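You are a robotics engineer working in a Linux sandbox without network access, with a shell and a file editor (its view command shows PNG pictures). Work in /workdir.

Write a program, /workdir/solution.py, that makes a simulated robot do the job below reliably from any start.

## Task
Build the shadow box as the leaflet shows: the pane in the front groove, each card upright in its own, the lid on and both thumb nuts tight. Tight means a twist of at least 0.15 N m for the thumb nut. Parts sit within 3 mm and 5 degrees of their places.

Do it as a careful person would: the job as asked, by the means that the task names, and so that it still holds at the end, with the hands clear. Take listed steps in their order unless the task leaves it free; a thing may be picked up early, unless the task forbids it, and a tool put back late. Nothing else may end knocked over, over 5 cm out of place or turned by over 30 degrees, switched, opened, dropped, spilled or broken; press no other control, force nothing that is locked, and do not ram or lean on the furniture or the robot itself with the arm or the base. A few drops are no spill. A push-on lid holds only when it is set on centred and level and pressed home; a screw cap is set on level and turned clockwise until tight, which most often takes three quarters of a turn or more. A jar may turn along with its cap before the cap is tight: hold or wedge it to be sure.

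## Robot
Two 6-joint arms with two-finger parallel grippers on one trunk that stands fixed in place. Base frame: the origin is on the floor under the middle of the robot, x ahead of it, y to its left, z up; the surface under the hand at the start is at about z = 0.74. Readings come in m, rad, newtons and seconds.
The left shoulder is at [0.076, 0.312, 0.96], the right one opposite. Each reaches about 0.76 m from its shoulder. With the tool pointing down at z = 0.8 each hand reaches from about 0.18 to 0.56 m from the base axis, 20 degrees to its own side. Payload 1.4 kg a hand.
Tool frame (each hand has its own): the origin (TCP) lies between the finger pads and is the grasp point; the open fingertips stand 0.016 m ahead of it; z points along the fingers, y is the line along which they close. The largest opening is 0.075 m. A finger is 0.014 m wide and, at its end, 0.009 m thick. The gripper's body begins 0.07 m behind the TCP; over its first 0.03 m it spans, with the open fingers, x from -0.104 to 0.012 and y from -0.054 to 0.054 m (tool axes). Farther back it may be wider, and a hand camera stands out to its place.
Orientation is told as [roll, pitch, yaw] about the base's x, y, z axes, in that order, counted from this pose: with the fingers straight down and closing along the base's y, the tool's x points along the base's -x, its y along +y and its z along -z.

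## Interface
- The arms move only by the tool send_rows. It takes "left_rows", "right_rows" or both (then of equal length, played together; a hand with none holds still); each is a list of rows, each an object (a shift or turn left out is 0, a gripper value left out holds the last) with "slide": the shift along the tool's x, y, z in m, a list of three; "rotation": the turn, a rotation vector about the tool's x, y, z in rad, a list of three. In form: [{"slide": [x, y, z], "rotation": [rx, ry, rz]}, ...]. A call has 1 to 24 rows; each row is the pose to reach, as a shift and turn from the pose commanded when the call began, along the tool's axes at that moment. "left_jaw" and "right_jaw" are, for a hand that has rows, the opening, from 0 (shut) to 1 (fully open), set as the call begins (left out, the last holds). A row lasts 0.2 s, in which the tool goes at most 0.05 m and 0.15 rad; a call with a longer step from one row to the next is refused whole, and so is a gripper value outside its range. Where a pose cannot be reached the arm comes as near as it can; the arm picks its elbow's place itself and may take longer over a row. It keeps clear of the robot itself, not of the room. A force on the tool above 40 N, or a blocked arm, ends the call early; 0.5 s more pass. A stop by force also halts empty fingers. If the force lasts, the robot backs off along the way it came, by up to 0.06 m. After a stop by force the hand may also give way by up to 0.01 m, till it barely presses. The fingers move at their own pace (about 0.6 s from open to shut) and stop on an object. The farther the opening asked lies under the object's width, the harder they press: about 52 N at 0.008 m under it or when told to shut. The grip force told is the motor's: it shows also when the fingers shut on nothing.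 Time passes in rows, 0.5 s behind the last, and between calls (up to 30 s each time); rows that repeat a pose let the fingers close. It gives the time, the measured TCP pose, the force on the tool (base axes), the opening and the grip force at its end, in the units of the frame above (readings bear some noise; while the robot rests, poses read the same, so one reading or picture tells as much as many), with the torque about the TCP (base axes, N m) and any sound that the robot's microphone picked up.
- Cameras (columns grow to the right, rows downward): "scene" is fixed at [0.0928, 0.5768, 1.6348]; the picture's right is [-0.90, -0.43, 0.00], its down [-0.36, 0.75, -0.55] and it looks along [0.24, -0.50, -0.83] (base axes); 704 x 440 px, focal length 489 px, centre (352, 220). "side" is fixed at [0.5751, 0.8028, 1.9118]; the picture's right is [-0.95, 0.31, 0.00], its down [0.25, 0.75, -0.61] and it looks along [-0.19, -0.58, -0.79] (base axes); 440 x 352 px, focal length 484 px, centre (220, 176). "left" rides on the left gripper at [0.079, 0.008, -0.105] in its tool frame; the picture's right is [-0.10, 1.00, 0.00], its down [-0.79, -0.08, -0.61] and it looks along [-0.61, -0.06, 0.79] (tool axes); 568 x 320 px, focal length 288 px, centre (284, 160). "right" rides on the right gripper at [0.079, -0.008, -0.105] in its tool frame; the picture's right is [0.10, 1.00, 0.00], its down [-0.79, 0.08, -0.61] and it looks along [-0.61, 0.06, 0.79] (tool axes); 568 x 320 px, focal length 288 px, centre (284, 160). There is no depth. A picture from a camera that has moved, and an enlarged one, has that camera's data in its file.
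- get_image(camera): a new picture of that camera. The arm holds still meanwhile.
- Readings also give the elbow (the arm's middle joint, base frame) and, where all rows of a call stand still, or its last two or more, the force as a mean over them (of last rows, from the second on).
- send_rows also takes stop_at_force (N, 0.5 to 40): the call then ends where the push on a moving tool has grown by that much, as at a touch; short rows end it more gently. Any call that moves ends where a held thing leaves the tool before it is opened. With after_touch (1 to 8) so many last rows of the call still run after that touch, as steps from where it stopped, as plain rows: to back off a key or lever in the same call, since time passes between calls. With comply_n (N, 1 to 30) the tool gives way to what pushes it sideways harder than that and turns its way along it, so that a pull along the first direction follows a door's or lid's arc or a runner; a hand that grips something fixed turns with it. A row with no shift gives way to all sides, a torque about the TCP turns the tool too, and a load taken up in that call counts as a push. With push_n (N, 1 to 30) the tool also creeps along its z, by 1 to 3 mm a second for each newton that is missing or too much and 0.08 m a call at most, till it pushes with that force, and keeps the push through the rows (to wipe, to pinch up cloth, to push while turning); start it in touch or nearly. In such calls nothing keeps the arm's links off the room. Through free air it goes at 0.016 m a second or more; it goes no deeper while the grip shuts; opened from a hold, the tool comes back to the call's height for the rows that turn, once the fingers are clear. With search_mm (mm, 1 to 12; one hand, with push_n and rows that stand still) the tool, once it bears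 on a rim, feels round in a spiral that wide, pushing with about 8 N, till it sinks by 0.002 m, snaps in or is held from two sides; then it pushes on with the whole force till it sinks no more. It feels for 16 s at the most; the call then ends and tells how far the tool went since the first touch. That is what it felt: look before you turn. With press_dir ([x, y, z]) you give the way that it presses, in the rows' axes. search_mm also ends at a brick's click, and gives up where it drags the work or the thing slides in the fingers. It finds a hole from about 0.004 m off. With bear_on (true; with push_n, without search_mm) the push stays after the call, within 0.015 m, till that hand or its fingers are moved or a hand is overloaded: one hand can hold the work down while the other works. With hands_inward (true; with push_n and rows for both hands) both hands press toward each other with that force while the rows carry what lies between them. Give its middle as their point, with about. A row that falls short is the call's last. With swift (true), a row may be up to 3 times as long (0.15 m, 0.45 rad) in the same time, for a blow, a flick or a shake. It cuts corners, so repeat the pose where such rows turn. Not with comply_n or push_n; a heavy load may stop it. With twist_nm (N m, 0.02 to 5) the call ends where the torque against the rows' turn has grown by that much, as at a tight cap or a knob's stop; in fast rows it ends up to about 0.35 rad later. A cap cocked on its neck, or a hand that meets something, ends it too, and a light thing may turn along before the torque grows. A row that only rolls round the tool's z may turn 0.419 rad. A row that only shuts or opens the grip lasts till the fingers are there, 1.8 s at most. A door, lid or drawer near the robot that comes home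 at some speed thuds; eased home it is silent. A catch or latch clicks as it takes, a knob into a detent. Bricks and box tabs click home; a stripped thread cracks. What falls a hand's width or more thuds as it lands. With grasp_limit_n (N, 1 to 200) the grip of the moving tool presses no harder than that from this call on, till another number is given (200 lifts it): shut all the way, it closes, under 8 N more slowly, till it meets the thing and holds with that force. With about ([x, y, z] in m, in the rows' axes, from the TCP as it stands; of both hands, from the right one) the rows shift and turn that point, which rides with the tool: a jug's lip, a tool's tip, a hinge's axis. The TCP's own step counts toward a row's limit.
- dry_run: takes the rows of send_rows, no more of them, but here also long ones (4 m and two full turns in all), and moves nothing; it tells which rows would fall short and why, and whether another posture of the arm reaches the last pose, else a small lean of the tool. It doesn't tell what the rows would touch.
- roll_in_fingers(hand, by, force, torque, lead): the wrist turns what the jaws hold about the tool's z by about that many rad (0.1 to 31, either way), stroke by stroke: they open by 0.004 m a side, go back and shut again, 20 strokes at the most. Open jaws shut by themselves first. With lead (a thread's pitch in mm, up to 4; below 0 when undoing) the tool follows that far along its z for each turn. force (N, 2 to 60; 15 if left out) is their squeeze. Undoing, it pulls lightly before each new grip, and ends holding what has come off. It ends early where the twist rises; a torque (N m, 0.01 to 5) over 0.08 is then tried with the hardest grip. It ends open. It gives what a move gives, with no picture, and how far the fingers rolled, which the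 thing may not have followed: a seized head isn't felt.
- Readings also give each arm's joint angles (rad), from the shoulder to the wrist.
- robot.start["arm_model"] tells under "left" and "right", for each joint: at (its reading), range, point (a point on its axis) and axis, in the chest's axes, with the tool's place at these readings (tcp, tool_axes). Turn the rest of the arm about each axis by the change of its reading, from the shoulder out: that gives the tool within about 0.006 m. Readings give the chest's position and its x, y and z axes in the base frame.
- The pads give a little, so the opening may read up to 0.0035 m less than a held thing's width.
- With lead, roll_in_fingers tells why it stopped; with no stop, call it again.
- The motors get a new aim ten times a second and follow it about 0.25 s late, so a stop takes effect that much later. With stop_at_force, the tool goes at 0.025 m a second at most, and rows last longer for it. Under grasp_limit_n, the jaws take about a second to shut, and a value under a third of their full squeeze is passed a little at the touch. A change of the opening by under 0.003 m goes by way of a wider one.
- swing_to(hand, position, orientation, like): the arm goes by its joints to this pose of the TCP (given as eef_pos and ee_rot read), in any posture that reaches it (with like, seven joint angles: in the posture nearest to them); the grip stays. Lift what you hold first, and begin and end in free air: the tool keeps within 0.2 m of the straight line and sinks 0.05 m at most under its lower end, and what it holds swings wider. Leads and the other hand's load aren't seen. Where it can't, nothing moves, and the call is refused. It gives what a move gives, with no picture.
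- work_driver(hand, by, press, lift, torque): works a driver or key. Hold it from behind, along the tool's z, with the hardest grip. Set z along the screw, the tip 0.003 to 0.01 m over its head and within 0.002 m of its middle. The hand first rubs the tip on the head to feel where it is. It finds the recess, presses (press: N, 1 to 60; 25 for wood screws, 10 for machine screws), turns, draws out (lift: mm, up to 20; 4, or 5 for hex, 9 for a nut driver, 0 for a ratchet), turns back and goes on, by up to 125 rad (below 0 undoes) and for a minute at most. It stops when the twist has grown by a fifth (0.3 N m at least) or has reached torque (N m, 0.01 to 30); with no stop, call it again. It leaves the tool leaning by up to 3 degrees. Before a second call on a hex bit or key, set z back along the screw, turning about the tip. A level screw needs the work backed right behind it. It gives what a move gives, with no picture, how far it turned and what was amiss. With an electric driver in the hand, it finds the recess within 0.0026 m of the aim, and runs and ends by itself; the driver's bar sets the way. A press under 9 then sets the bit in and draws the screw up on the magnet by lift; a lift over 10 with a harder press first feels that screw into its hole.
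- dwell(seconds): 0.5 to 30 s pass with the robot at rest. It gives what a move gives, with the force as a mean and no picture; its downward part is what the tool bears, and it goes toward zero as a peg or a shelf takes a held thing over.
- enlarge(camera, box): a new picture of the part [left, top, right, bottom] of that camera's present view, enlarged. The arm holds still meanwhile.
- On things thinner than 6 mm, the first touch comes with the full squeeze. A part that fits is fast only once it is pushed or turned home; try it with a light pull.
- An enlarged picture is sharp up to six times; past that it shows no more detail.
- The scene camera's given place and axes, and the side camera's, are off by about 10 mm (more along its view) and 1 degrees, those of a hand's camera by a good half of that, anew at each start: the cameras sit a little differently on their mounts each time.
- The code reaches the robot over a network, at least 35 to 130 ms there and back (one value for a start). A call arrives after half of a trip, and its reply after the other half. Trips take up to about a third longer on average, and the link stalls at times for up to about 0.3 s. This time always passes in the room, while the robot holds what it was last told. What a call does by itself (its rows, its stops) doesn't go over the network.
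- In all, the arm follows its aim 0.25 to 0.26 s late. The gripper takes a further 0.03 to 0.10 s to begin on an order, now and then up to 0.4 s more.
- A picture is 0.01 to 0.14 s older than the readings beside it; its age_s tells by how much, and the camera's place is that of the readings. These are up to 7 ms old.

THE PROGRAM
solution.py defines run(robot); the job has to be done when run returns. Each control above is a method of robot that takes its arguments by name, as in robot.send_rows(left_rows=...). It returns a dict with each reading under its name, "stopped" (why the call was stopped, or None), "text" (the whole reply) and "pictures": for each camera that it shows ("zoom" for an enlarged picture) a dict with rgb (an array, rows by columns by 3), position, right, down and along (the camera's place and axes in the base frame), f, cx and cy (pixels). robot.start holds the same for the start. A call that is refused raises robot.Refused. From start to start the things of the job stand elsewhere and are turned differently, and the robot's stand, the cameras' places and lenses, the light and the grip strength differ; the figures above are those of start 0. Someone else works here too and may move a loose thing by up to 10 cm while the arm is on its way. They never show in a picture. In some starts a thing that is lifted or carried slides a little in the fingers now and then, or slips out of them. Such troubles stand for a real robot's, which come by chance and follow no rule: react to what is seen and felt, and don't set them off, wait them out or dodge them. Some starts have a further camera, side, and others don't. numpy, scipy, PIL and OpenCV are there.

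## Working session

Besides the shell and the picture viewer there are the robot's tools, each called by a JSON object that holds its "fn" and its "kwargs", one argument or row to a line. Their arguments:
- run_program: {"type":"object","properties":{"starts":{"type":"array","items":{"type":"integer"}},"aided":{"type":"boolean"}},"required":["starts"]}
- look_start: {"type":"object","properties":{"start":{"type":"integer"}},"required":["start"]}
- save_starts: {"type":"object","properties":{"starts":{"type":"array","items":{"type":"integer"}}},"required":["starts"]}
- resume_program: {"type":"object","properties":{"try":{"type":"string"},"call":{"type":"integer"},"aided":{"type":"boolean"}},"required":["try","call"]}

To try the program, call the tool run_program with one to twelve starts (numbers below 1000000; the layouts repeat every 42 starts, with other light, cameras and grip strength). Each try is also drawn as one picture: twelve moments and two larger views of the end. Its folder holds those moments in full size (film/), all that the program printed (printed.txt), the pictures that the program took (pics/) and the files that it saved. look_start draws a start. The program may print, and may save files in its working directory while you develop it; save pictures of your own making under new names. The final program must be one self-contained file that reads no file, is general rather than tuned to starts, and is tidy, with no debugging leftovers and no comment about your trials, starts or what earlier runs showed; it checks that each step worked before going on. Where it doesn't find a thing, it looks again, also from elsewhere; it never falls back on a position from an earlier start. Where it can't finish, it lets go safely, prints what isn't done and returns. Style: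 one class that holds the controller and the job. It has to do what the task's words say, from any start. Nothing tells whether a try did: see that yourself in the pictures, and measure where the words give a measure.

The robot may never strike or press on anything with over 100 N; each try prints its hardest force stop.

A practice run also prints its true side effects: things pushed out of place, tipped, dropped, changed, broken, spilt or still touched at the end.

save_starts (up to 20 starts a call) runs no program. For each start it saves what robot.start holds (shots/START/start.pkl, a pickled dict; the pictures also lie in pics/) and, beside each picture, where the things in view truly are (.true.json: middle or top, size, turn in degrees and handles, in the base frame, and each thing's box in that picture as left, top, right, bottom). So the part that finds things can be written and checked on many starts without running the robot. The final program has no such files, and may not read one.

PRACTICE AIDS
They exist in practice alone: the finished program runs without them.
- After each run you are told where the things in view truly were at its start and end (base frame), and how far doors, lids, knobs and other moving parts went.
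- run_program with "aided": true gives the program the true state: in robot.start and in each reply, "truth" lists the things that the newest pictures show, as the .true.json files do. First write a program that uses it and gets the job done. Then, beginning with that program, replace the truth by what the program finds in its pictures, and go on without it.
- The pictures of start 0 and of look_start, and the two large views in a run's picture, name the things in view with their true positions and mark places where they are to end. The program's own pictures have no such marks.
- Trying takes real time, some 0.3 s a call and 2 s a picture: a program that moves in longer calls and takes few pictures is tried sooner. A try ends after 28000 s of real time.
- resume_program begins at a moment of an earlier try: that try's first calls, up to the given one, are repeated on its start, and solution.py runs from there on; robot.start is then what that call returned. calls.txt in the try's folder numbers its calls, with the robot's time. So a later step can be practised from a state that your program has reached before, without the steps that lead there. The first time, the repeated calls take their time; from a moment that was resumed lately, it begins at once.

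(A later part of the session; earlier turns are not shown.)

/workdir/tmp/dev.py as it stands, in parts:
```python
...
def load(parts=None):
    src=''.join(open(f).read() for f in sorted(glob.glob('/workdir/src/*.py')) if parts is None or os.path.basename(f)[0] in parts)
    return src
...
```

```bash
cd /workdir; cat src/j_job.py
```

```text
    # ------------------------------------------------------------ taking and placing

    def approach(self, hand, name, grip):
        tool = self.pose(name) @ grip
        self.make_way(hand, [self.raised(hand, tool, 0.13), tool])
        return self.travel(hand, self.raised(hand, tool, HOVER), KINDS[name].opening)

    def grasp(self, hand, name, grip):
        """Looks at the thing from just above and grips it. A grip that fails at the expected place is marked down."""
        stand, expected = self.things[name].on or name, self.pose(name)
        above = self.approach(hand, name, grip)
        if above and not self.locate(stand, [self.look(hand)]):
            self.hunt(stand)
            above = close(expected, self.pose(name)) and self.approach(hand, name, grip)
        if not close(expected, self.pose(name)):
            return False
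        if above and self.take(hand, name, grip):
            return True
        self.awkward[hand, name] += [0.1 * (gap(grip, other)[1] < 0.1) for other in KINDS[name].grips]
        return False

    def take(self, hand, name, grip):
        """Goes down round the thing and shuts the jaws. If they do not hold it then, the hand rises again."""
        goal = self.pose(name) @ grip
        if (self.settle(hand, shift(z=0.024) @ goal, 4 * MM, stop_at_force=20)
                and self.slide(hand, goal, stop_at_force=12) and self.settle(hand, goal, 2 * MM)):
            if self.pinch(hand, name):
                off = step_between(self.tool(hand), goal) * [1, 0, 1, 0, 1, 0]
                self.put(name, self.tool(hand) @ step_pose(off) @ inverse(grip), hand)
                self.taken[hand] = SimpleNamespace(pose=self.pose(name), offset=self.things[name].offset)
                return True
            self.set_jaws(hand, KINDS[name].opening)
        self.rise(hand, HOVER)
        return False

    def pinch(self, hand, name):
        """Shuts the jaws. True if their opening then suits the thing."""
        self.set_jaws(hand, 0)
        least, most = KINDS[name].widths
        return least < self.opening(hand) < most

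    def release(self, hand, name, pose, on=None):
        """Lets go of the thing, which then lies at this pose, and lifts the hand off."""
        self.put(name, pose, on)
        self.set_jaws(hand, 16 * MM if name in SHEETS else KINDS[name].opening)
        self.rise(hand, 0.06)

    def shove(self, name, plan):
        """Moves a thing over the table to where the plan wants it."""
        hand, grip, target = plan
        self.make_way(hand, [self.pose(name) @ grip, target @ grip])
        if not self.grasp(hand, name, grip):
            return
        lift = shift(z=26 * MM * (name not in HOLDERS))
        self.slide(hand, lift @ self.tool(hand), 0.006)
        self.slide(hand, lift @ target @ grip, 0.008)
        self.settle(hand, lift @ target @ grip, 3 * MM)
        self.slide(hand, inverse(lift) @ self.tool(hand), 0.006)
        self.release(hand, name, level(self.pose(name)))
        if not self.locate(name, [self.look(hand)]):
            self.hunt(name)

    def arrange(self, part):
        """Brings the far sheets, the box and the part that is due within easy reach."""
        planners = {**dict.fromkeys(HOLDERS, self.plan_holder), 'box': self.plan_box, part: self.plan_part}
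        for _ in range(4):
            plans = 0
            for name, planner in planners.items():
                plan = planner(name)
                if plan:
                    self.shove(name, plan)
                    plans += 1
            if not plans:
                return

    def best_seat(self, hand, name, seats):
        """The seat that the hand reaches best as it holds the thing; at a nut it has to stand upright too."""
        grips = [inverse(self.things[name].offset)]
        if name in NUTS:
            grips.append(turn(z=yaw_of(grips[0] @ DOWN)) @ ON_NUT)
        places = self.pose('box') @ seats
        rooms = [self.reach(hand, places @ move @ grip)[1] for move in KINDS[name].moves for grip in grips]
        return seats[np.min(rooms, axis=0).argmax()]

    def watch(self, hand, name, seat, anew=False):
        """Sends the other hand to where its camera shows the box and the thing (anew: not where it has looked from)."""
        other, tool = OTHER[hand], self.tool(hand)
        self.watched = self.mismatch = None
        self.vantages = self.vantages if anew else []
        marks = [apply(self.pose(part), sparse(self.things[part].shape.points, 16)) for part in (name, 'box')]
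        lowest = joints_for(hand, self.over(name, seat, 0) if self.family(hand) else tool)[0]
        options = self.viewpoints(other, np.mean(marks, axis=(0, 1)), self.keep_out(hand, lowest[None]), 0.025)
        eyes = (options.tools @ self.mount[other])[:, :3, 3]
        seen = (in_sight(eyes, marks[0], blocks_of(self.arm(hand))) * self.framed(other, options.tools, marks[0])
                + in_sight(eyes, marks[1], blocks_of(arm_parts(hand, lowest, 0.02)) + self.room[1:2])
                * self.framed(other, options.tools, marks[1]))
        plain = in_sight(marks[0].mean(0) + 0.6 * options.sight, marks[0], self.fixtures()[-1:])
        facing = np.minimum(abs(options.sight @ tool[:3, :2]), (0, 0.6) if name in SHEETS else (0.55, 0.35)).sum(1)
        way = joint_way(options.joints, self.joints(other))
        stale = sum(np.maximum(1 - np.linalg.norm(eyes - eye, axis=1) / 0.14, 0) for eye in self.vantages)
        merits = (1.5 * seen + facing + 0.75 * plain * (name in ('snow', 'pane')) - 2 * abs(options.distance - 0.33)
                  - 0.3 * (way + options.odd) - 0.7 * stale)
        while np.isfinite(merits).any():
            best = merits.argmax()
            if self.route(other, options.joints[best], WIDEST)[1] and self.travel(other, options.tools[best], WIDEST):
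                break
            merits[joint_way(options.joints, options.joints[best]) < 0.12] = -np.inf
        self.play(other, [self.aim[other]])
        self.vantages.append((self.tool(other) @ self.mount[other])[:3, 3])

    def watched_box(self, view):
        """The box as the watching hand sees it, or as it saw it before more of it got hidden; None if it does not."""
        found, before = self.refind('box', [view]), self.watched
        unmoved = before and found.share > 0.2 and gap(before.pose, found.pose)[0] < 8 * MM
        if unmoved and before.count > 1.4 * found.count:
            return before
        return found if trusted(found) else None

    def observe(self, hand, name):
        """Measures the box for this hand. Gives the views that show it, this hand's first, set to agree on it."""
        far, near = self.look(OTHER[hand], self.corners('box', name)), self.look(hand)
        self.watched = self.watched_box(far)
        guess, sigma = self.watched.pose if self.watched else self.pose('box'), BETWEEN_HANDS
        if self.watched and self.mismatch is not None:
            guess, sigma = self.mismatch @ guess, BETWEEN_HANDS / 3
        near.box = self.find('box', [near], [guess], sigma)
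        seen = trusted(near.box)
        if not seen:
            near.box = fit([], [], guess, sigma)
        self.put('box', near.box.pose)
        if not self.watched:
            return [near] if seen else []
        mismatch = near.box.pose @ inverse(self.watched.pose)
        if seen:
            self.mismatch = mismatch
        far.pose, far.box = mismatch @ far.pose, SimpleNamespace(pose=near.box.pose, firm=self.watched.firm)
        return [near, far]

    def gauge(self, hand, views):
        """The tool pose that the held thing seems to have in the views, however it has slid in the fingers."""
        tool, name = self.tool(hand), self.family(hand)[0]
        as_taken = tool @ self.taken[hand].offset @ inverse(self.things[name].offset)
        held = self.find(hand, views, [tool, as_taken][:1 + (gap(tool, as_taken)[0] > 3 * MM)], IN_FINGERS)
        if held.share < 0.4:
            x, z, angle = grid((-0.018, -0.006, 0.006, 0.018), (-0.005, 0.005, 0.015), np.arange(-24, 25, 8) * DEG).T
            held = clearly_better(held, self.find(hand, views, tool @ shift(x, 0, z) @ turn(y=angle), IN_FINGERS, 6))
        if name in NUTS:
            starts = tool @ shift(*np.outer(self.mount[hand][:3, 3], (-0.04, 0, 0.04)))
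            others = [fit(views, self.parts(hand), start, IN_FINGERS, (3, 3, 2), tool) for start in starts]
            held = best_of([held, *others])
        return held

    def align(self, hand, name):
        """Measures the box, and how the hand holds the thing. False if either is not seen."""
        views = self.observe(hand, name)
        held = views and self.gauge(hand, views)
        if not (held and trusted(held, self.things[name].shape.opaque)):
            return False
        box, tool = self.pose('box'), held.pose
        if len(views) == 2:
            near, far = views
            box, tool = reconcile((near.box, fit([near], self.parts(hand), tool, IN_FINGERS, (3, 2))),
                                  (far.box, fit([far], self.parts(hand), tool, BETWEEN_HANDS, (6, 4, 3, 2))))
        self.put('box', box)
        self.put(name, tool @ self.things[name].offset, hand)
        return True

    def misfit(self, name, seat):
        """How far the thing's lower corners are off its seat: sideways at most, and above it at least and at most."""
        shape = self.things[name].shape
        corners = grid(*zip(shape.low[:2], shape.high[:2]), (0,)) * (name not in NUTS)
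        off = apply(inverse(self.pose('box') @ seat) @ self.pose(name), corners) - corners
        return SimpleNamespace(aside=np.hypot(off[:, 0], off[:, 1]).max(), low=off[:, 2].min(), high=off[:, 2].max())

    def inspect(self, hand, name, seat, heights):
        """Measures how a thing that was let go sits in the box, given the heights (mm) at which it may be."""
        views = self.observe(hand, name)
        if views:
            guesses = self.pose('box') @ seat @ shift(z=np.array(heights) * MM)
            fits = [self.find(name, views, [guess], ON_SEAT) for guess in guesses]
            found = max(fits, key=lambda one: one.share + 0.06 * (one is fits[0]))
            if trusted(found):
                self.put(name, found.pose, 'box')
                return self.misfit(name, seat)
        return None

    def seated(self, hand, name, seat, heights):
        """Whether the thing is seen to sit on its seat; the other hand looks from elsewhere before it says no."""
        for anew in (False, True):
            if anew:
                self.watch(hand, name, seat, anew)
            off = self.inspect(hand, name, seat, heights)
            self.put(name, self.pose('box') @ seat, 'box')
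            if off and off.aside < 3 * MM and off.high < 2.5 * MM:
                return True
        return False

    def over(self, name, seat, height):
        """The tool pose that holds the thing so many mm above its seat."""
        return self.pose('box') @ seat @ shift(z=height * MM) @ inverse(self.things[name].offset)

    def fetch(self, name):
        """Picks the thing up. Gives the hand and the seats that are open to it."""
        for _ in range(6):
            self.arrange(name)
            hand, grip, seats = self.choose(name)
            if self.grasp(hand, name, grip):
                self.rise(hand, 0.13)
                return hand, seats
        raise Stuck(f'the {name} could not be picked up')

    def centre(self, hand, name, seat, height, leeway):
        """Brings the held thing to that height (mm) straight above its seat. False if that cannot be seen to be so."""
        for attempt in range(7):
            box = self.pose('box')
            if not self.align(hand, name) or not close(box, self.pose('box')):
                return False
            off = self.misfit(name, seat)
            if off.aside < (leeway + 0.15 * attempt) * MM and off.high < (height + 4) * MM:
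                return True
            self.slide(hand, self.over(name, seat, height), 0.006, stop_at_force=12)
            self.settle(hand, self.over(name, seat, height), MM)
        return False

    def lower(self, hand, name, seat, height):
        return self.slide(hand, self.over(name, seat, height), 0.005, stop_at_force=12)

    def set_down(self, name, lowering):
        """Fetches the thing and tries to lower it into place, backing off and looking anew after each miss."""
        hand, seats = self.fetch(name)
        clear = KINDS[name].moves[-1][2, 3]
        for attempt in range(6):
            seat = self.best_seat(hand, name, seats)
            hover = self.raised(hand, self.over(name, seat, clear / MM), 0.012)
            self.make_way(hand, [hover])
            if not self.travel(hand, hover, step=0.025):
                continue
            self.watch(hand, name, seat, attempt > 0)
            if lowering(hand, name, seat):
                return hand, seat
            self.rise(hand, max(clear - self.misfit(name, seat).low, 0.005), step=0.008)
            if not self.locate('box', [self.look(OTHER[hand])]):
                self.hunt('box')
        raise Stuck(f'the {name} does not go into its place')

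    # ------------------------------------------------------------ the steps of the leaflet

    def lower_sheet(self, hand, name, seat):
        if not self.centre(hand, name, seat, 105, 2.0):
            return False
        for height in (88, 55):
            if not (self.lower(hand, name, seat, height) and self.align(hand, name)):
                return False
            off = self.misfit(name, seat)
            if off.aside > 4.5 * MM or off.low > (height + 8) * MM:
                return False
        heights = np.arange(55, 5, -1)
        height = heights[self.above_box(self.over(name, seat, heights)) > 2 * MM].min(initial=55)
        with suppress(Slipped):
            self.lower(hand, name, seat, height)
        return not self.family(hand) or self.misfit(name, seat).low < (height + 10) * MM

    def above_box(self, tools):
        """How far the shut fingers are from the box and its studs at these tool poses."""
        blocks = blocks_of((SHAPES[part], self.pose('box')) for part in ('box', 'studs'))
        return clearance(moved_balls(tools, finger_balls(3 * MM, 4 * MM)), blocks)

    def press_home(self, hand, name):
        """Presses on a sheet's top with the shut fingers. True if it is felt to be down in its groove."""
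        kind, pose = KINDS[name], self.pose(name)
        tool = pose @ kind.grips[np.argmax(self.ease(hand, pose, LIFT, kind.grips) - 4 * kind.awkward)]
        self.make_way(hand, [tool])
        for _ in range(2):
            self.travel(hand, self.raised(hand, tool, HOVER), 0)
            self.slide(hand, shift(z=(SHEET_DEPTH - 3) * MM) @ tool, 0.005, stop_at_force=10)
            height = self.above_box(self.tool(hand))
            self.rise(hand, HOVER)
            if height < 1.5 * MM:
                return True
        return False

    def insert(self, name):
        """Slides a sheet down its groove."""
        hand, seat = self.set_down(name, self.lower_sheet)
        self.release(hand, name, self.pose('box') @ seat, 'box')
        if not (self.seated(hand, name, seat, (0, 6, 12, 18)) or self.press_home(hand, name)):
            raise Stuck(f'the {name} does not sit in its groove')
        self.put(name, self.pose(name), 'box', SEATED[name])

    def lower_lid(self, hand, name, seat):
        if not self.centre(hand, name, seat, 21, 1.2):
            return False
        self.lower(hand, name, seat, 0)
        held = self.gauge(hand, [self.look(hand)])
        if trusted(held):
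            self.put(name, held.pose @ self.things[name].offset, hand)
        return trusted(held) and self.misfit(name, seat).high < 11 * MM

    def put_lid_on(self, name):
        hand, seat = self.set_down(name, self.lower_lid)
        self.lower(hand, name, seat, -1)
        self.release(hand, name, self.pose('box') @ seat, 'box')
        if not self.seated(hand, name, seat, (0, 6)):
            raise Stuck('the lid does not lie on the box')

    def lower_nut(self, hand, name, seat):
        """Sets the nut on the stud, feeling for its tip if need be."""
        if not self.centre(hand, name, seat, 13, 1.2):
            return False
        self.lower(hand, name, seat, THREAD_START - 3)
        for feel in (False, True):
            sunk = feel and self.feel_down(hand)
            if feel and not sunk or not self.align(hand, name):
                return False
            off = self.misfit(name, seat)
            if off.aside < (2 + sunk) * MM and off.low < (THREAD_START + 1.3 + 3 * sunk) * MM:
                return True
        return False

    def plan_stroke(self, hand, seat):
        """The seat, turned to the middle of the hand's range of angles on the nut, and half that range."""
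        angles = self.angle_on(hand, seat) + np.arange(-60, 61) * 0.05
        joints, room = self.reach(hand, self.round_stud(seat, angles))
        merits = np.minimum(room / 0.1, self.space(hand, NUT_JAWS, self.family('box'))(joints) / 0.02)
        best = 50 + merits[50:71].argmax()
        blocked = np.flatnonzero(merits < min(1, merits[best] - 0.2))
        low, high = blocked[blocked < best].max(initial=0) + 1, blocked[blocked > best].min(initial=120) - 1
        return seat @ turn(z=angles[(low + high) // 2]), min(high - low, 50) * 0.025

    def round_stud(self, seat, angles):
        return self.pose('box') @ seat @ turn(z=angles) @ ON_NUT

    def angle_on(self, hand, seat):
        return yaw_of(inverse(self.pose('box') @ seat) @ self.tool(hand) @ DOWN)

    def roll(self, hand, seat, end, **options):
        """Turns the hand about the stud to that angle. Gives the angle turned, and whether it was stopped."""
        start = self.angle_on(hand, seat)
        path = joints_for(hand, self.round_stud(seat, np.linspace(start, end, 60)))[0]
        stopped = not self.play(hand, self.paced(hand, path, 0.025), **options)
        return start - self.angle_on(hand, seat), stopped

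    def regrip(self, hand, name, seat, angle):
        """Lets go of the nut on its stud, turns the hand back to that angle and grips the nut again."""
        for _ in range(3):
            self.set_jaws(hand, NUT_JAWS)
            self.roll(hand, seat, angle)
            self.locate('box', [self.look(hand)])
            self.settle(hand, self.round_stud(seat, angle), 2 * MM)
            if self.pinch(hand, name):
                return
        raise Slipped(hand, name)

    def tighten(self, hand, seat, start):
        """Turns the gripped nut slowly, bearing down so that the box stays put. True if the twist is reached."""
        path = joints_for(hand, self.round_stud(seat, start - np.r_[np.zeros(6), np.arange(1, 19) * 0.03]))[0]
        self.play(hand, path - path[0] + self.aim[hand], push_n=15, twist_nm=0.42)
        return 'torque' in (self.now['stopped'] or '')

    def draw_back(self, seat, stud):
        """Aims the next stroke a little toward the stud's first place, if the box has been dragged from there."""
        drift = (stud - self.pose('box') @ seat)[:2, 3]
        length = np.linalg.norm(drift)
        if length > 4 * MM:
            self.put('box', shift(*drift / length * min(length - 4 * MM, 3 * MM)) @ self.pose('box'))

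    def screw_on(self, name):
        """Sets a nut on its stud and turns it down stroke by stroke till it is tight."""
        hand, seat = self.set_down(name, self.lower_nut)
        seat = seat @ turn(z=self.angle_on(hand, seat))
        sweep = joints_for(hand, self.round_stud(seat, np.linspace(-1.5, 1.5, 5)))[0]
        self.park(OTHER[hand], self.keep_out(hand, sweep))
        stud = self.pose('box') @ seat
        self.slide(hand, stud @ shift(z=-2 * MM) @ turn(z=-0.6) @ inverse(stud) @ self.tool(hand))
        total, stopped = 0.6, False
        while total < 9 * 2 * np.pi:
            height = max(THREAD_START * MM - total / (2 * np.pi) * PITCH, 0)
            self.put(name, self.pose('box') @ seat @ shift(z=height), 'box')
            seat, half = self.plan_stroke(hand, seat)
            self.regrip(hand, name, seat, half)
            if stopped and self.tighten(hand, seat, half):
                break
            self.draw_back(seat, stud)
            turned, stopped = self.roll(hand, seat, -half, twist_nm=0.2)
            total += max(turned, 0.5)
        else:
            raise Stuck(f'the {name} does not get tight')
        self.release(hand, name, self.pose('box') @ seat, 'box')
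        self.watch(hand, name, seat)
        if not self.seated(hand, name, seat, (0, 5)):
            raise Stuck(f'the {name} is stuck above the lid')

    def swing_upright(self, name, leaning, depth):
        """Guides the top of a leaning sheet, between the open fingers, over its slot, into which it then drops."""
        hand, grip, _ = self.choose(name)
        slot = self.pose(name)
        lean = step_between(slot, leaning)[3] * np.linspace(1, 0, 20)
        foot = shift(*(leaning - slot)[:3, 3]) @ slot
        tops = apply(foot @ turn(x=lean), [[0, 0, SHEET_HIGH * MM]])[:, 0]
        tips = apply(slot @ grip, finger_balls(0)[:, :3])[:, 2].min()
        tools = shift(*(tops - [*slot[:2, 3], tips + depth]).T) @ slot @ grip
        self.make_way(hand, tools[:1])
        if (self.travel(hand, self.raised(hand, tools[0], 0.035), 14 * MM)
                and self.settle(hand, tools[0], stop_at_force=12)
                and self.play(hand, self.paced(hand, joints_for(hand, tools)[0], 0.005), stop_at_force=12)):
            self.settle(hand, tools[-1])
            self.set_jaws(hand, 6 * MM)
        self.release(hand, name, slot, self.things[name].on)

    def recover_sheet(self, name):
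        """Finds a sheet that has fallen back on its holder, and stands it up in its slot if it leans."""
        holder = next(holder for holder, sheets in HOLDERS.items() if name in sheets)
        slot = IN_SLOTS[HOLDERS[holder].index(name)]
        for depth in (10, 12, 14, 16):
            self.put(name, self.pose(holder) @ slot)
            views = self.look_closely(name)
            if not (views and self.locate(holder, views)):
                break
            self.put(name, self.pose(holder) @ slot, holder)
            shifts = self.pose(name) @ shift(np.arange(-24, 25, 8) * MM)
            fits = [self.find(name, views, shifts @ rest, IN_HOLDER) for rest in SHEET_RESTS]
            found = best_of(fits)
            if not trusted(found, SHAPES[name].opaque):
                break
            if found is fits[0]:
                return self.put(name, found.pose, holder)
            self.swing_upright(name, found.pose, depth * MM)
        raise Stuck(f'the {name} has fallen')

    def recover(self, hand, name):
        """Finds a thing that has slipped out of the hand: a sheet on its holder, anything else on the table."""
        self.release(hand, name, level(self.pose(name)))
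        if name in SHEETS:
            self.recover_sheet(name)
        else:
            self.hunt(name)

    def carry_out(self, name):
        """Does one step of the leaflet, anew if something slips out of a hand."""
        step = self.insert if name in SHEETS else self.screw_on if name in NUTS else self.put_lid_on
        for _ in range(4):
            try:
                return step(name)
            except Slipped as slip:
                self.recover(slip.hand, slip.name)
        raise Stuck(f'the {name} keeps slipping')

    def put_back(self, hand):
        """Sets down what the hand holds where it was taken from."""
        name = self.family(hand)[0]
        place = self.taken[hand].pose @ inverse(self.things[name].offset)
        hover = self.raised(hand, place, 0.035)
        self.rise(hand, 0.1)
        self.make_way(hand, [hover])
        if self.travel(hand, hover):
            self.settle(hand, hover)
            if not self.slide(hand, place, 0.005, stop_at_force=8):
                self.feel_down(hand)
        else:
            self.slide(hand, shift(z=place[2, 3] - self.tool(hand)[2, 3]) @ self.tool(hand), 0.005, stop_at_force=8)
        self.release(hand, name, self.pose(name))

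    def build(self):
        """Does the job as far as it can be done, whatever the trouble, and leaves both hands empty and clear."""
        try:
            self.survey()
            for name in STEPS:
                self.carry_out(name)
                self.done.append(name)
        except Exception as trouble:
            print(f'Stopped: {trouble}. Not done: {", ".join(STEPS[len(self.done):])}.')
        for hand in sorted(SIDE, key=lambda one: bool(self.family(one))):
            with suppress(Stuck):
                if self.family(hand):
                    self.put_back(hand)
            self.park(hand)
```

```bash
cd /workdir; ls shots/0 shots/0/pics; python - <<'E'
import json,glob
for s in range(20):
    f=glob.glob(f'shots/{s}/pics/*scene*.true.json')+glob.glob(f'shots/{s}/*scene*.true.json')
    d=json.load(open(f[0]))
    if s==0: print(json.dumps(d)[:3500])
E
```

```text
shots/0:
pics
start.pkl

shots/0/pics:
000_left.json
000_left.png
000_left.true.json
000_right.json
000_right.png
000_right.true.json
000_scene.json
000_scene.png
000_scene.true.json
000_side.json
000_side.png
000_side.true.json
{"time_s": 0.0, "things": [{"name": "box frame", "centre": [0.474, 0.015, 0.808], "size": [0.178, 0.112, 0.136], "yaw": 128.0, "tilt": 0, "foot_top_z": [0.74, 0.876], "box": [271, 121, 337, 223]}, {"name": "front pane", "centre": [0.363, -0.227, 0.796], "size": [0.14, 0.003, 0.1], "yaw": -91.0, "tilt": 0, "foot_top_z": [0.746, 0.846], "box": [379, 99, 404, 151]}, {"name": "snow card", "centre": [0.453, 0.22, 0.796], "size": [0.14, 0.003, 0.1], "yaw": -87.0, "tilt": 0, "foot_top_z": [0.746, 0.846], "box": [250, 208, 284, 251]}, {"name": "fir card", "centre": [0.411, -0.227, 0.796], "size": [0.14, 0.003, 0.1], "yaw": -91.0, "tilt": 0, "foot_top_z": [0.746, 0.846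], "box": [361, 87, 387, 145]}, {"name": "village card", "centre": [0.405, 0.217, 0.796], "size": [0.14, 0.003, 0.1], "yaw": -87.0, "tilt": 0, "foot_top_z": [0.746, 0.846], "box": [281, 216, 303, 246]}, {"name": "hill card", "centre": [0.459, -0.228, 0.796], "size": [0.14, 0.003, 0.1], "yaw": -91.0, "tilt": 0, "foot_top_z": [0.746, 0.846], "box": [343, 79, 370, 138]}, {"name": "mountain card", "centre": [0.501, 0.222, 0.796], "size": [0.14, 0.003, 0.1], "yaw": -87.0, "tilt": 0, "foot_top_z": [0.746, 0.846], "box": [222, 200, 264, 255]}, {"name": "sky card", "centre": [0.507, -0.229, 0.796], "size": [0.14, 0.003, 0.1], "yaw": -91.0, "tilt": 0, "foot_top_z": [0.746, 0.846], "box": [325, 66, 353, 132]}, {"name": "backing card", "centre": [0.549, 0.225, 0.796], "size": [0.14, 0.003, 0.1], "yaw": -87.0, "tilt": 0, "foot_top_z": [0.746, 0.846], "box": [198, 193, 244, 264]}, {"name": "frame lid", "centre": [0.288, 0.184, 0.753], "size": [0.178, 0.112, 0.026], "yaw": -95.0, "tilt": 0, "foot_top_z": [0.74, 0.766], "box": [313, 289, 370, 327]}, {"name": "thumb nut", "centre": [0.337, -0.088, 0.747], "size": [0.026, 0.026, 0.014], "yaw": 95.0, "tilt": 0, "foot_top_z": [0.74, 0.754], "box": [373, 168, 384, 180]}, {"name": "thumb nut", "centre": [0.305, -0.281, 0.747], "size": [0.026, 0.026, 0.014], "yaw": -4.0, "tilt": 0, "foot_top_z": [0.74, 0.754], "box": [416, 119, 426, 129]}, {"name": "ribbon reel", "centre": [0.335, 0.555, 0.749], "size": [0.052, 0.052, 0.018], "yaw": -80.0, "tilt": 0, "foot_top_z": [0.74, 0.758], "box": [209, 425, 241, 440]}, {"name": "red mailer right inner wall", "centre": [0.343, 0.685, 0.741], "handles": [[0.343, 0.664, 0.741]], "moves": "turns", "axis": [-1.0, 0.0, 0.0], "pivot": [0.343, 0.712, 0.741], "now": -0.0, "shut_open": [90.0, 0.0]}, {"name": "card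 holder", "centre": [0.435, -0.228, 0.754], "size": [0.09, 0.18, 0.028], "yaw": -91.0, "tilt": 0, "foot_top_z": [0.74, 0.768], "box": [332, 97, 405, 148]}, {"name": "red mailer right wall top", "centre": [0.343, 0.715, 0.741], "moves": "turns", "axis": [-1.0, 0.0, 0.0], "pivot": [0.343, 0.717, 0.741], "now": -0.0, "shut_open": [90.0, 0.0]}]}
```

View /workdir/tmp/leaf.png

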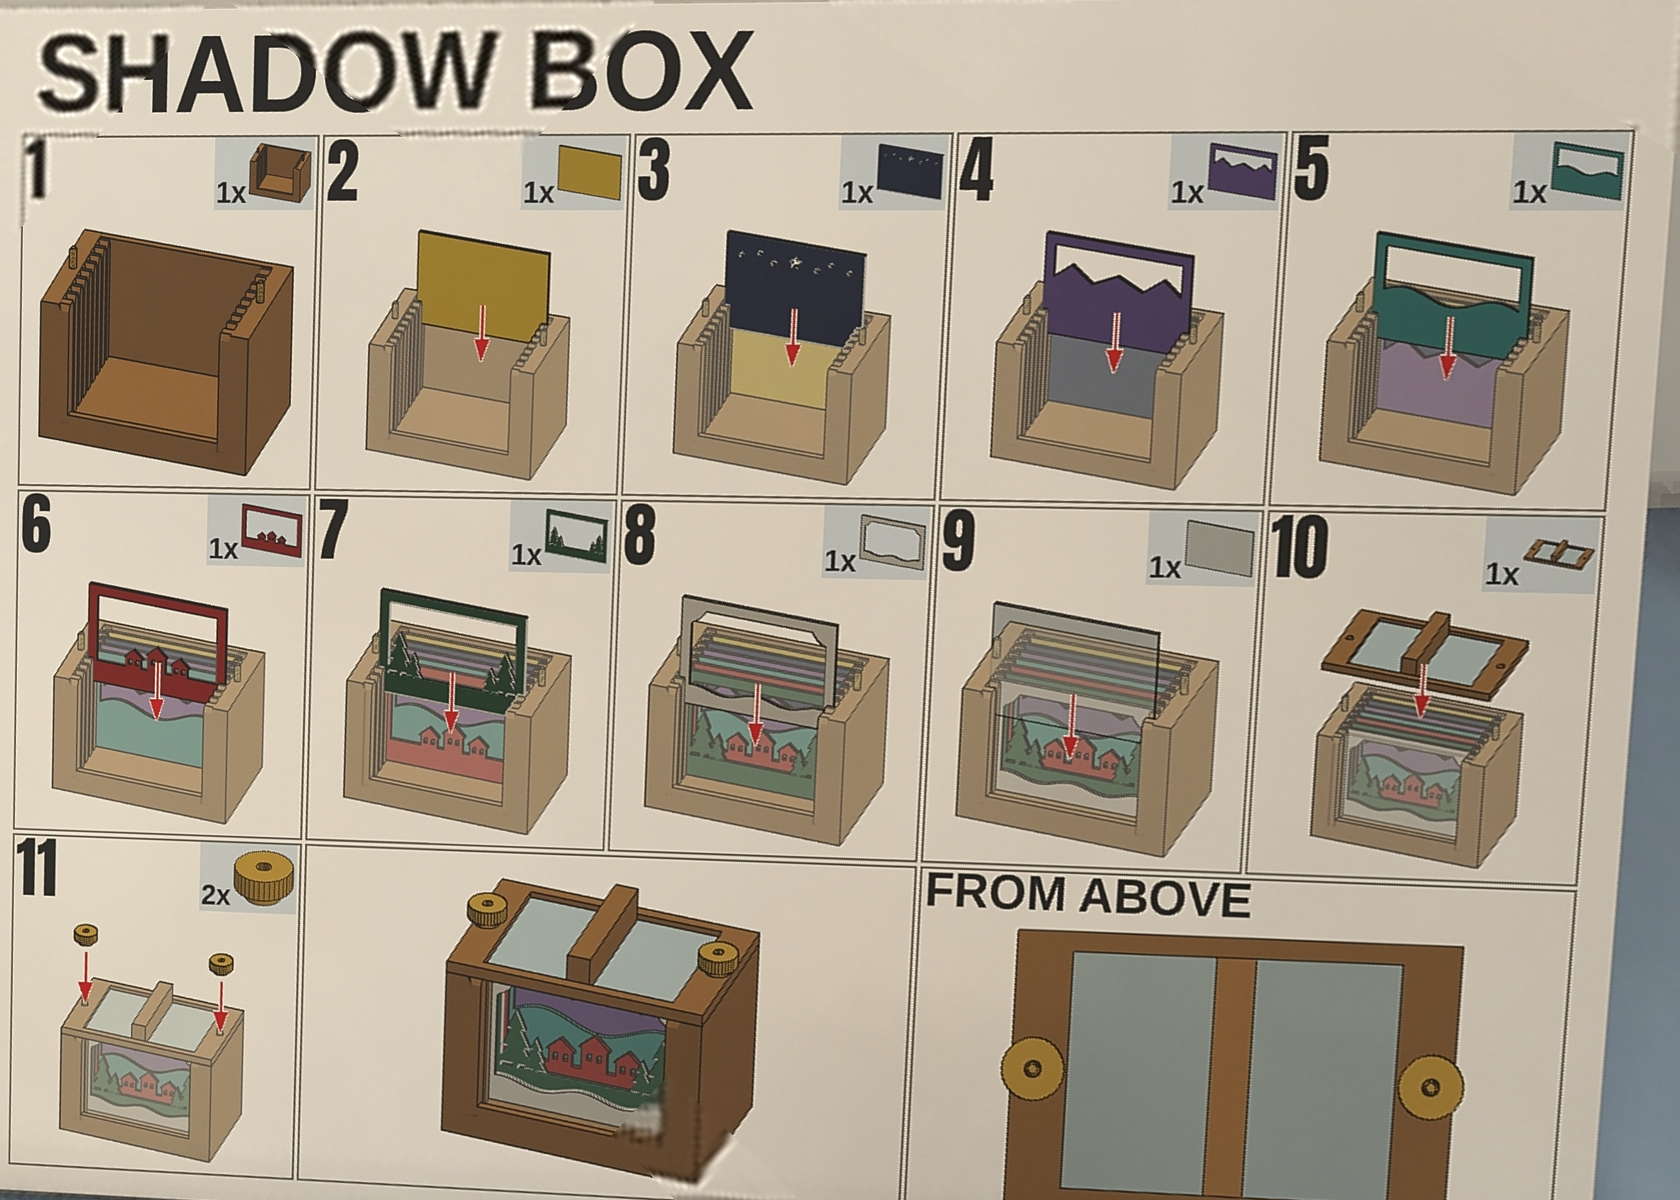

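```bash
cd /workdir; python - <<'E'
import cv2,numpy as np
im=cv2.imread('tmp/leaf.png')
quads={'sky':[(728,231),(866,254),(862,345),(728,319)],
'mountain':[(1046,232),(1194,255),(1188,352),(1045,324)],
'hill':[(1378,232),(1535,257),(1527,356),(1373,326)],
'village':[(89,582),(228,608),(226,706),(91,679)],
'fir':[(380,589),(528,616),(525,713),(383,686)],
'snow':[(683,595),(838,624),(833,726),(684,698)]}
rows=[]
for n,q in quads.items():
    H=cv2.getPerspectiveTransform(np.float32(q),np.float32([(10,10),(290,10),(290,210),(10,210)]))
    w=cv2.warpPerspective(im,H,(300,220),flags=cv2.INTER_CUBIC)
    rows.append(np.vstack([w,w[:,::-1]]))
cv2.imwrite('tmp/sym.png',np.hstack(rows))
E
```

```text
(no output)
```

View /workdir/tmp/sym.png

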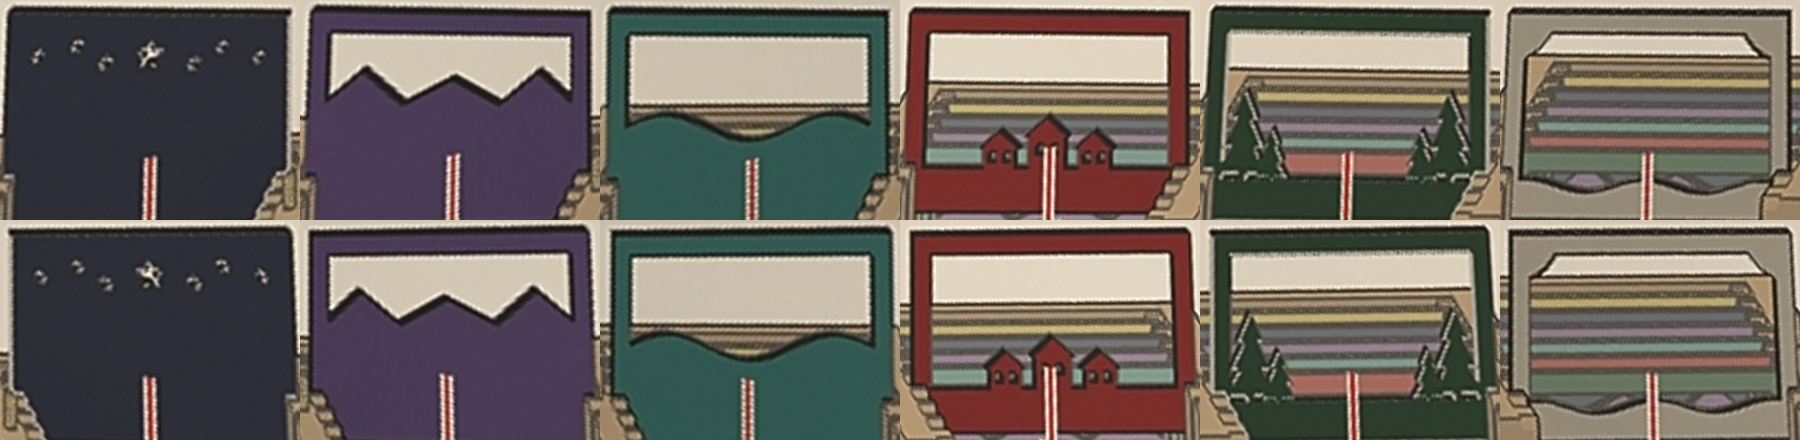

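```bash
cd /workdir; cat src/g_motion.py
```

```text
# ---------------------------------------------------------------- the controller and the job

EASY, AMPLE = 0.12, 0.25
HOVER = 0.055
LIFT = shift(z=np.array([0, 0.032]))
UPRIGHT = np.array([30 * MM, 30 * MM, 3 * MM, 0.8 * DEG, 0.8 * DEG, 10 * DEG])
BETWEEN_HANDS = np.array([3 * MM] * 3 + [1 * DEG] * 3)
IN_FINGERS = np.array([6 * MM, 0.4 * MM, 6 * MM, 0.7 * DEG, 6 * DEG, 0.7 * DEG])
ON_SEAT = np.array([1.5 * MM, 1.5 * MM, 8 * MM, 1.5 * DEG, 3 * DEG, 1 * DEG])
IN_HOLDER = np.array([8 * MM, 1.5 * MM, 1.5 * MM, 2 * DEG, 1 * DEG, 1.5 * DEG])
ANY_WAY = np.array([20 * MM] * 3 + [5 * DEG] * 3)
# Where a hand looks over the table from: ahead, to its own side (m), its lean backward and its turn inward (degrees).
OVERVIEWS = ((0.2, 0.2, 7, 0), (0.36, 0.2, -3, 0), (0.28, 0.3, 0, 70), (0.3, 0.12, 0, -60), (0.2, 0.1, 3, 0))


class Stuck(Exception):
    """A step that cannot be done as things stand."""


class Slipped(Stuck):
    """A thing has left the fingers."""

    def __init__(self, hand, name):
        super().__init__(f'the {name} slipped out of the {hand} hand')
        self.hand, self.name = hand, name


class ShadowBoxBuilder:
    def __init__(self, robot):
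        self.robot = robot
        self.now = robot.start
        self.offsets = {hand: np.zeros(6) for hand in SIDE}
        self.aim = {hand: self.joints(hand) for hand in SIDE}
        self.sag = {hand: np.zeros(6) for hand in SIDE}
        self.gains = {name: white_balance(picture) for name, picture in robot.start['pictures'].items()}
        self.mount = {hand: inverse(self.tool(hand)) @ camera_pose(robot.start['pictures'][hand]) for hand in SIDE}
        self.awkward = {(hand, name): kind.awkward.copy() for hand in SIDE for name, kind in KINDS.items()}
        self.things, self.homes, self.taken, self.done, self.vantages = {}, {}, {}, [], []
        self.table_edge = self.watched = self.mismatch = None
        self.room = [slab((-1, 2), (-2, 2), (0, TABLE)), slab((-0.2, 0.16), (-0.43, 0.43), (0, 0.865)),
                     slab((-0.2, 0.0), (-0.06, 0.06), (0, 2))]
        self.unseen = [slab((0, 2), (-2, 2), (0, 0.89)), slab((0.61, 2), (-2, 2), (0, 1.03)),
                       slab((-1, 2), (-2, -0.44), (0, 2))]

    # ------------------------------------------------------------ where things are

    def put(self, name, pose, on=None, shape=None):
        """Notes a thing's pose, and the thing or hand that it rides on."""
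        shape = shape or (self.things[name].shape if name in self.things else SHAPES[name])
        self.things[name] = SimpleNamespace(shape=shape, on=on, offset=step_pose(step_between(self.pose(on), pose)))

    def pose(self, name):
        if name is None:
            return SAME
        if name in SIDE:
            return self.tool(name)
        return self.pose(self.things[name].on) @ self.things[name].offset

    def family(self, name):
        """A thing and all that rides on it."""
        riders = [rider for other, thing in self.things.items() if thing.on == name for rider in self.family(other)]
        return riders if name in SIDE else [name] + riders

    def free_hands(self):
        return [hand for hand in SIDE if not self.family(hand)]

    def parts(self, name):
        back = inverse(self.pose(name))
        return [(self.things[part].shape, back @ self.pose(part)) for part in self.family(name)]

    def placed(self, without=()):
        return [(thing.shape, self.pose(name)) for name, thing in self.things.items() if name not in without]

    def fixtures(self):
        """Blocks round the table, the trunk, the wall and the leaflet."""
        blocks = self.room + self.unseen
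        if 'leaflet' in self.things:
            board = self.pose('leaflet') @ turn(x=-20 * DEG)
            blocks.append((board, np.array([-0.26, -0.01, 0]), np.array([0.26, 0.2, 0.29])))
        return blocks

    def obstacles(self, without=()):
        """Blocks round the fixtures (the table comes first) and the things, but for those named."""
        return self.fixtures() + blocks_of(self.placed([*without, 'leaflet']))

    # ------------------------------------------------------------ moving

    def joints(self, hand):
        return np.delete(self.now[hand + '_joint angles'], 2) + self.offsets[hand]

    def tool(self, hand):
        return link_poses(hand, self.joints(hand))[2]

    def opening(self, hand):
        return max(self.now[hand + '_grip_width'], 0.0)

    def arm(self, hand):
        return arm_parts(hand, self.joints(hand), self.opening(hand))

    def reach(self, hand, tools):
        """Joint angles for tool poses, and the room that the motors have left there."""
        joints, room = joints_for(hand, tools)
        motors = joints - self.offsets[hand]
        return joints, np.minimum(room + 0.05, np.minimum(motors - JOINT_LOW, JOINT_HIGH - motors).min(-1))

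    def space(self, hand, opening=None, without=(), also=()):
        """A function that tells the clearance of this arm and its load at given joint angles."""
        blocks = self.obstacles([*without, *self.family(hand)]) + list(also)
        blocks += padded(blocks_of(self.arm(OTHER[hand])))
        opening, load = self.opening(hand) if opening is None else opening, self.parts(hand)
        return lambda joints: clearance(arm_balls(hand, joints, opening, load), blocks)

    def play(self, hand, path, opening=None, **options):
        """Commands the arm along motor angles, one row for each. False if it was stopped."""
        motors = within_range(path)
        if opening is not None:
            options[hand + '_jaw'] = float(np.clip(opening / WIDEST, 0, 1))
        for first in range(0, len(motors), 24):
            origin = link_poses(hand, self.aim[hand])[2]
            steps = [step_between(origin, pose) for pose in link_poses(hand, motors[first:first + 24])[2]]
            options[hand + '_rows'] = [{'slide': s[:3].tolist(), 'rotation': s[3:].tolist()} for s in steps]
            try:
                self.now = self.robot.send_rows(**options)
            except self.robot.Refused:
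                return False
            self.aim[hand] = motors[first:first + 24][-1]
            stopped = self.now['stopped'] or 'out of reach' in self.now['text']
            if stopped or 'push_n' in options:
                self.relax(hand)
            if self.family(hand) and ('left the tool' in self.now['text'] or self.opening(hand) < 0.7 * MM):
                name = self.family(hand)[0]
                self.put(name, self.pose(name))
                raise Slipped(hand, name)
            if stopped:
                return False
        lag = self.aim[hand] + self.offsets[hand] - self.joints(hand)
        self.sag[hand] += 0.35 * np.clip(lag - self.sag[hand], -0.04, 0.04)
        return True

    def relax(self, hand):
        """Makes the pose at which the arm has come to rest the commanded one; a stop does so by itself."""
        self.aim[hand] = self.joints(hand) - self.offsets[hand]
        if not self.now['stopped']:
            with suppress(self.robot.Refused):
                self.robot.swing_to(hand=hand, position=self.now[hand + '_eef_pos'],
                                    orientation=self.now[hand + '_ee_rot'], like=self.now[hand + '_joint angles'])

    def paced(self, hand, path, step):
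        """Motor angles that take the soft arm along a dense path in joint space, in rows no longer than the step."""
        path = path - self.offsets[hand] + self.sag[hand]
        path = within_range(path + np.linspace(1, 0, len(path))[:, None] ** 2 * (self.aim[hand] - path[0]))
        tools = link_poses(hand, path)[2]
        moves = inverse(tools[:-1]) @ tools[1:]
        lengths = np.maximum(np.linalg.norm(moves[:, :3, 3], axis=1) / step,
                             Rotation.from_matrix(moves[:, :3, :3]).magnitude() / min(0.125, 5 * step))
        way = np.r_[0, np.cumsum(lengths + 1e-9)]
        marks = np.linspace(0, way[-1], 1 + int(np.ceil(way[-1])))[1:]
        return np.array([np.interp(marks, way, column) for column in path.T]).T

    def slide(self, hand, goal, step=0.015, **options):
        """Moves the tool straight to the goal."""
        path = joints_for(hand, along(self.tool(hand), goal, np.linspace(0, 1, 30)))[0]
        return self.play(hand, self.paced(hand, path, step), **options)

    def settle(self, hand, goal, within=1.5 * MM, **options):
        """Corrects the aim till the soft arm rests at the goal. False if it is stopped, or stays well off."""
        for _ in range(4):
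            distance, angle = gap(self.tool(hand), goal)
            if distance < within and angle < 7 * within:
                break
            if not self.slide(hand, goal, **options):
                return False
        return gap(self.tool(hand), goal)[0] < 2.5 * within

    def route(self, hand, joints, opening=None, wanted=0.03):
        """A dense way through joint space to these angles, and whether it is free."""
        free = self.space(hand, max(opening or 0, self.opening(hand)))

        def space(angles):
            return np.minimum(free(angles), 0.3 * self.reach(hand, link_poses(hand, angles)[2])[1])

        corners = find_route(self.joints(hand), joints, space, wanted)
        path = np.vstack([joint_line(a, b, 0.004) for a, b in zip(corners, corners[1:])])
        room = space(path)
        return path, room.min() > min(room[0], room[-1], 0.012) - 0.003

    def travel(self, hand, goal, opening=None, step=0.035):
        """Takes the arm through free space to the tool pose. If it is stopped, it backs off and goes a wider way."""
        joints, room = self.reach(hand, goal)
        for wanted in (0.03, 0.055, 0.08) if room > -0.05 else ():
            path = self.route(hand, joints, opening, wanted)[0]
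            if self.play(hand, self.paced(hand, path, step), opening) or gap(self.tool(hand), goal)[0] < 0.02:
                return True
            back = path[joint_way(path, self.joints(hand)).argmin()::-1][:15]
            if len(back) < 4 or not self.play(hand, self.paced(hand, back, 0.015)):
                self.rise(hand, 0.03)
        return False

    def raised(self, hand, tool, height):
        """The tool pose lifted as far toward that height as the arm reaches, if need be on a slant."""
        inward = shoulder(hand)[:2, 3] - tool[:2, 3]
        slant, up = grid((0, 0.08, 0.16, -0.2, -0.4), np.linspace(0, height, 25)).T
        goals = shift(*np.outer(inward / np.linalg.norm(inward), slant * up), up) @ tool
        room = np.minimum.accumulate(self.reach(hand, goals)[1].reshape(-1, 25), axis=1).ravel()
        return goals[np.argmax(np.where(room >= min(0.08, room[0]), up - np.maximum(0.1 * slant, -0.02 * slant), -1))]

    def rise(self, hand, height, **options):
        return self.slide(hand, self.raised(hand, self.tool(hand), height), **options)

    def feel_down(self, hand):
        """Bears down on a rim and feels round for a way in. True if what is held has sunk since it first touched."""
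        self.play(hand, [self.aim[hand]] * 6, push_n=8, search_mm=5, press_dir=(-self.tool(hand)[2, :3]).tolist())
        return self.now.get(f'the {hand} tool went since the first touch', (0, 0, 0))[2] < -1.5 * MM

    def set_jaws(self, hand, opening, **options):
        self.play(hand, [self.aim[hand]] * 3, opening, **options)

    def keep_out(self, hand, postures):
        """Blocks round the arm and its load at these joint angles."""
        parts = [part for joints in postures for part in arm_parts(hand, joints, 0.04)]
        parts += [(shape, tool @ at) for tool in link_poses(hand, postures)[2] for shape, at in self.parts(hand)]
        return padded([(pose, shape.low, shape.high) for shape, pose in parts])

    def park(self, hand, keep_out=()):
        """Draws the arm back to its own side, as clear of these blocks as can be."""
        postures = PARKS + self.offsets[hand]
        free = np.minimum(self.space(hand, WIDEST, also=keep_out)(postures), 0.05)
        room = np.minimum(self.reach(hand, link_poses(hand, postures)[2])[1], 0.1)
        best = np.argmax(free + 0.3 * room - 0.02 * joint_way(postures, self.joints(hand)))
        self.travel(hand, link_poses(hand, postures[best])[2], None if self.family(hand) else WIDEST)

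    def make_way(self, hand, tools):
        """Parks the other arm if it is near the way that this one has to take through these tool poses."""
        other, stops = OTHER[hand], np.vstack([self.joints(hand), joints_for(hand, np.array(tools))[0]])
        keep_out = self.keep_out(hand, np.vstack([joint_line(a, b, 0.07)[1:] for a, b in zip(stops, stops[1:])]))
        if clearance(arm_balls(other, self.joints(other), WIDEST), keep_out) < 0.025:
            self.park(other, keep_out)
```

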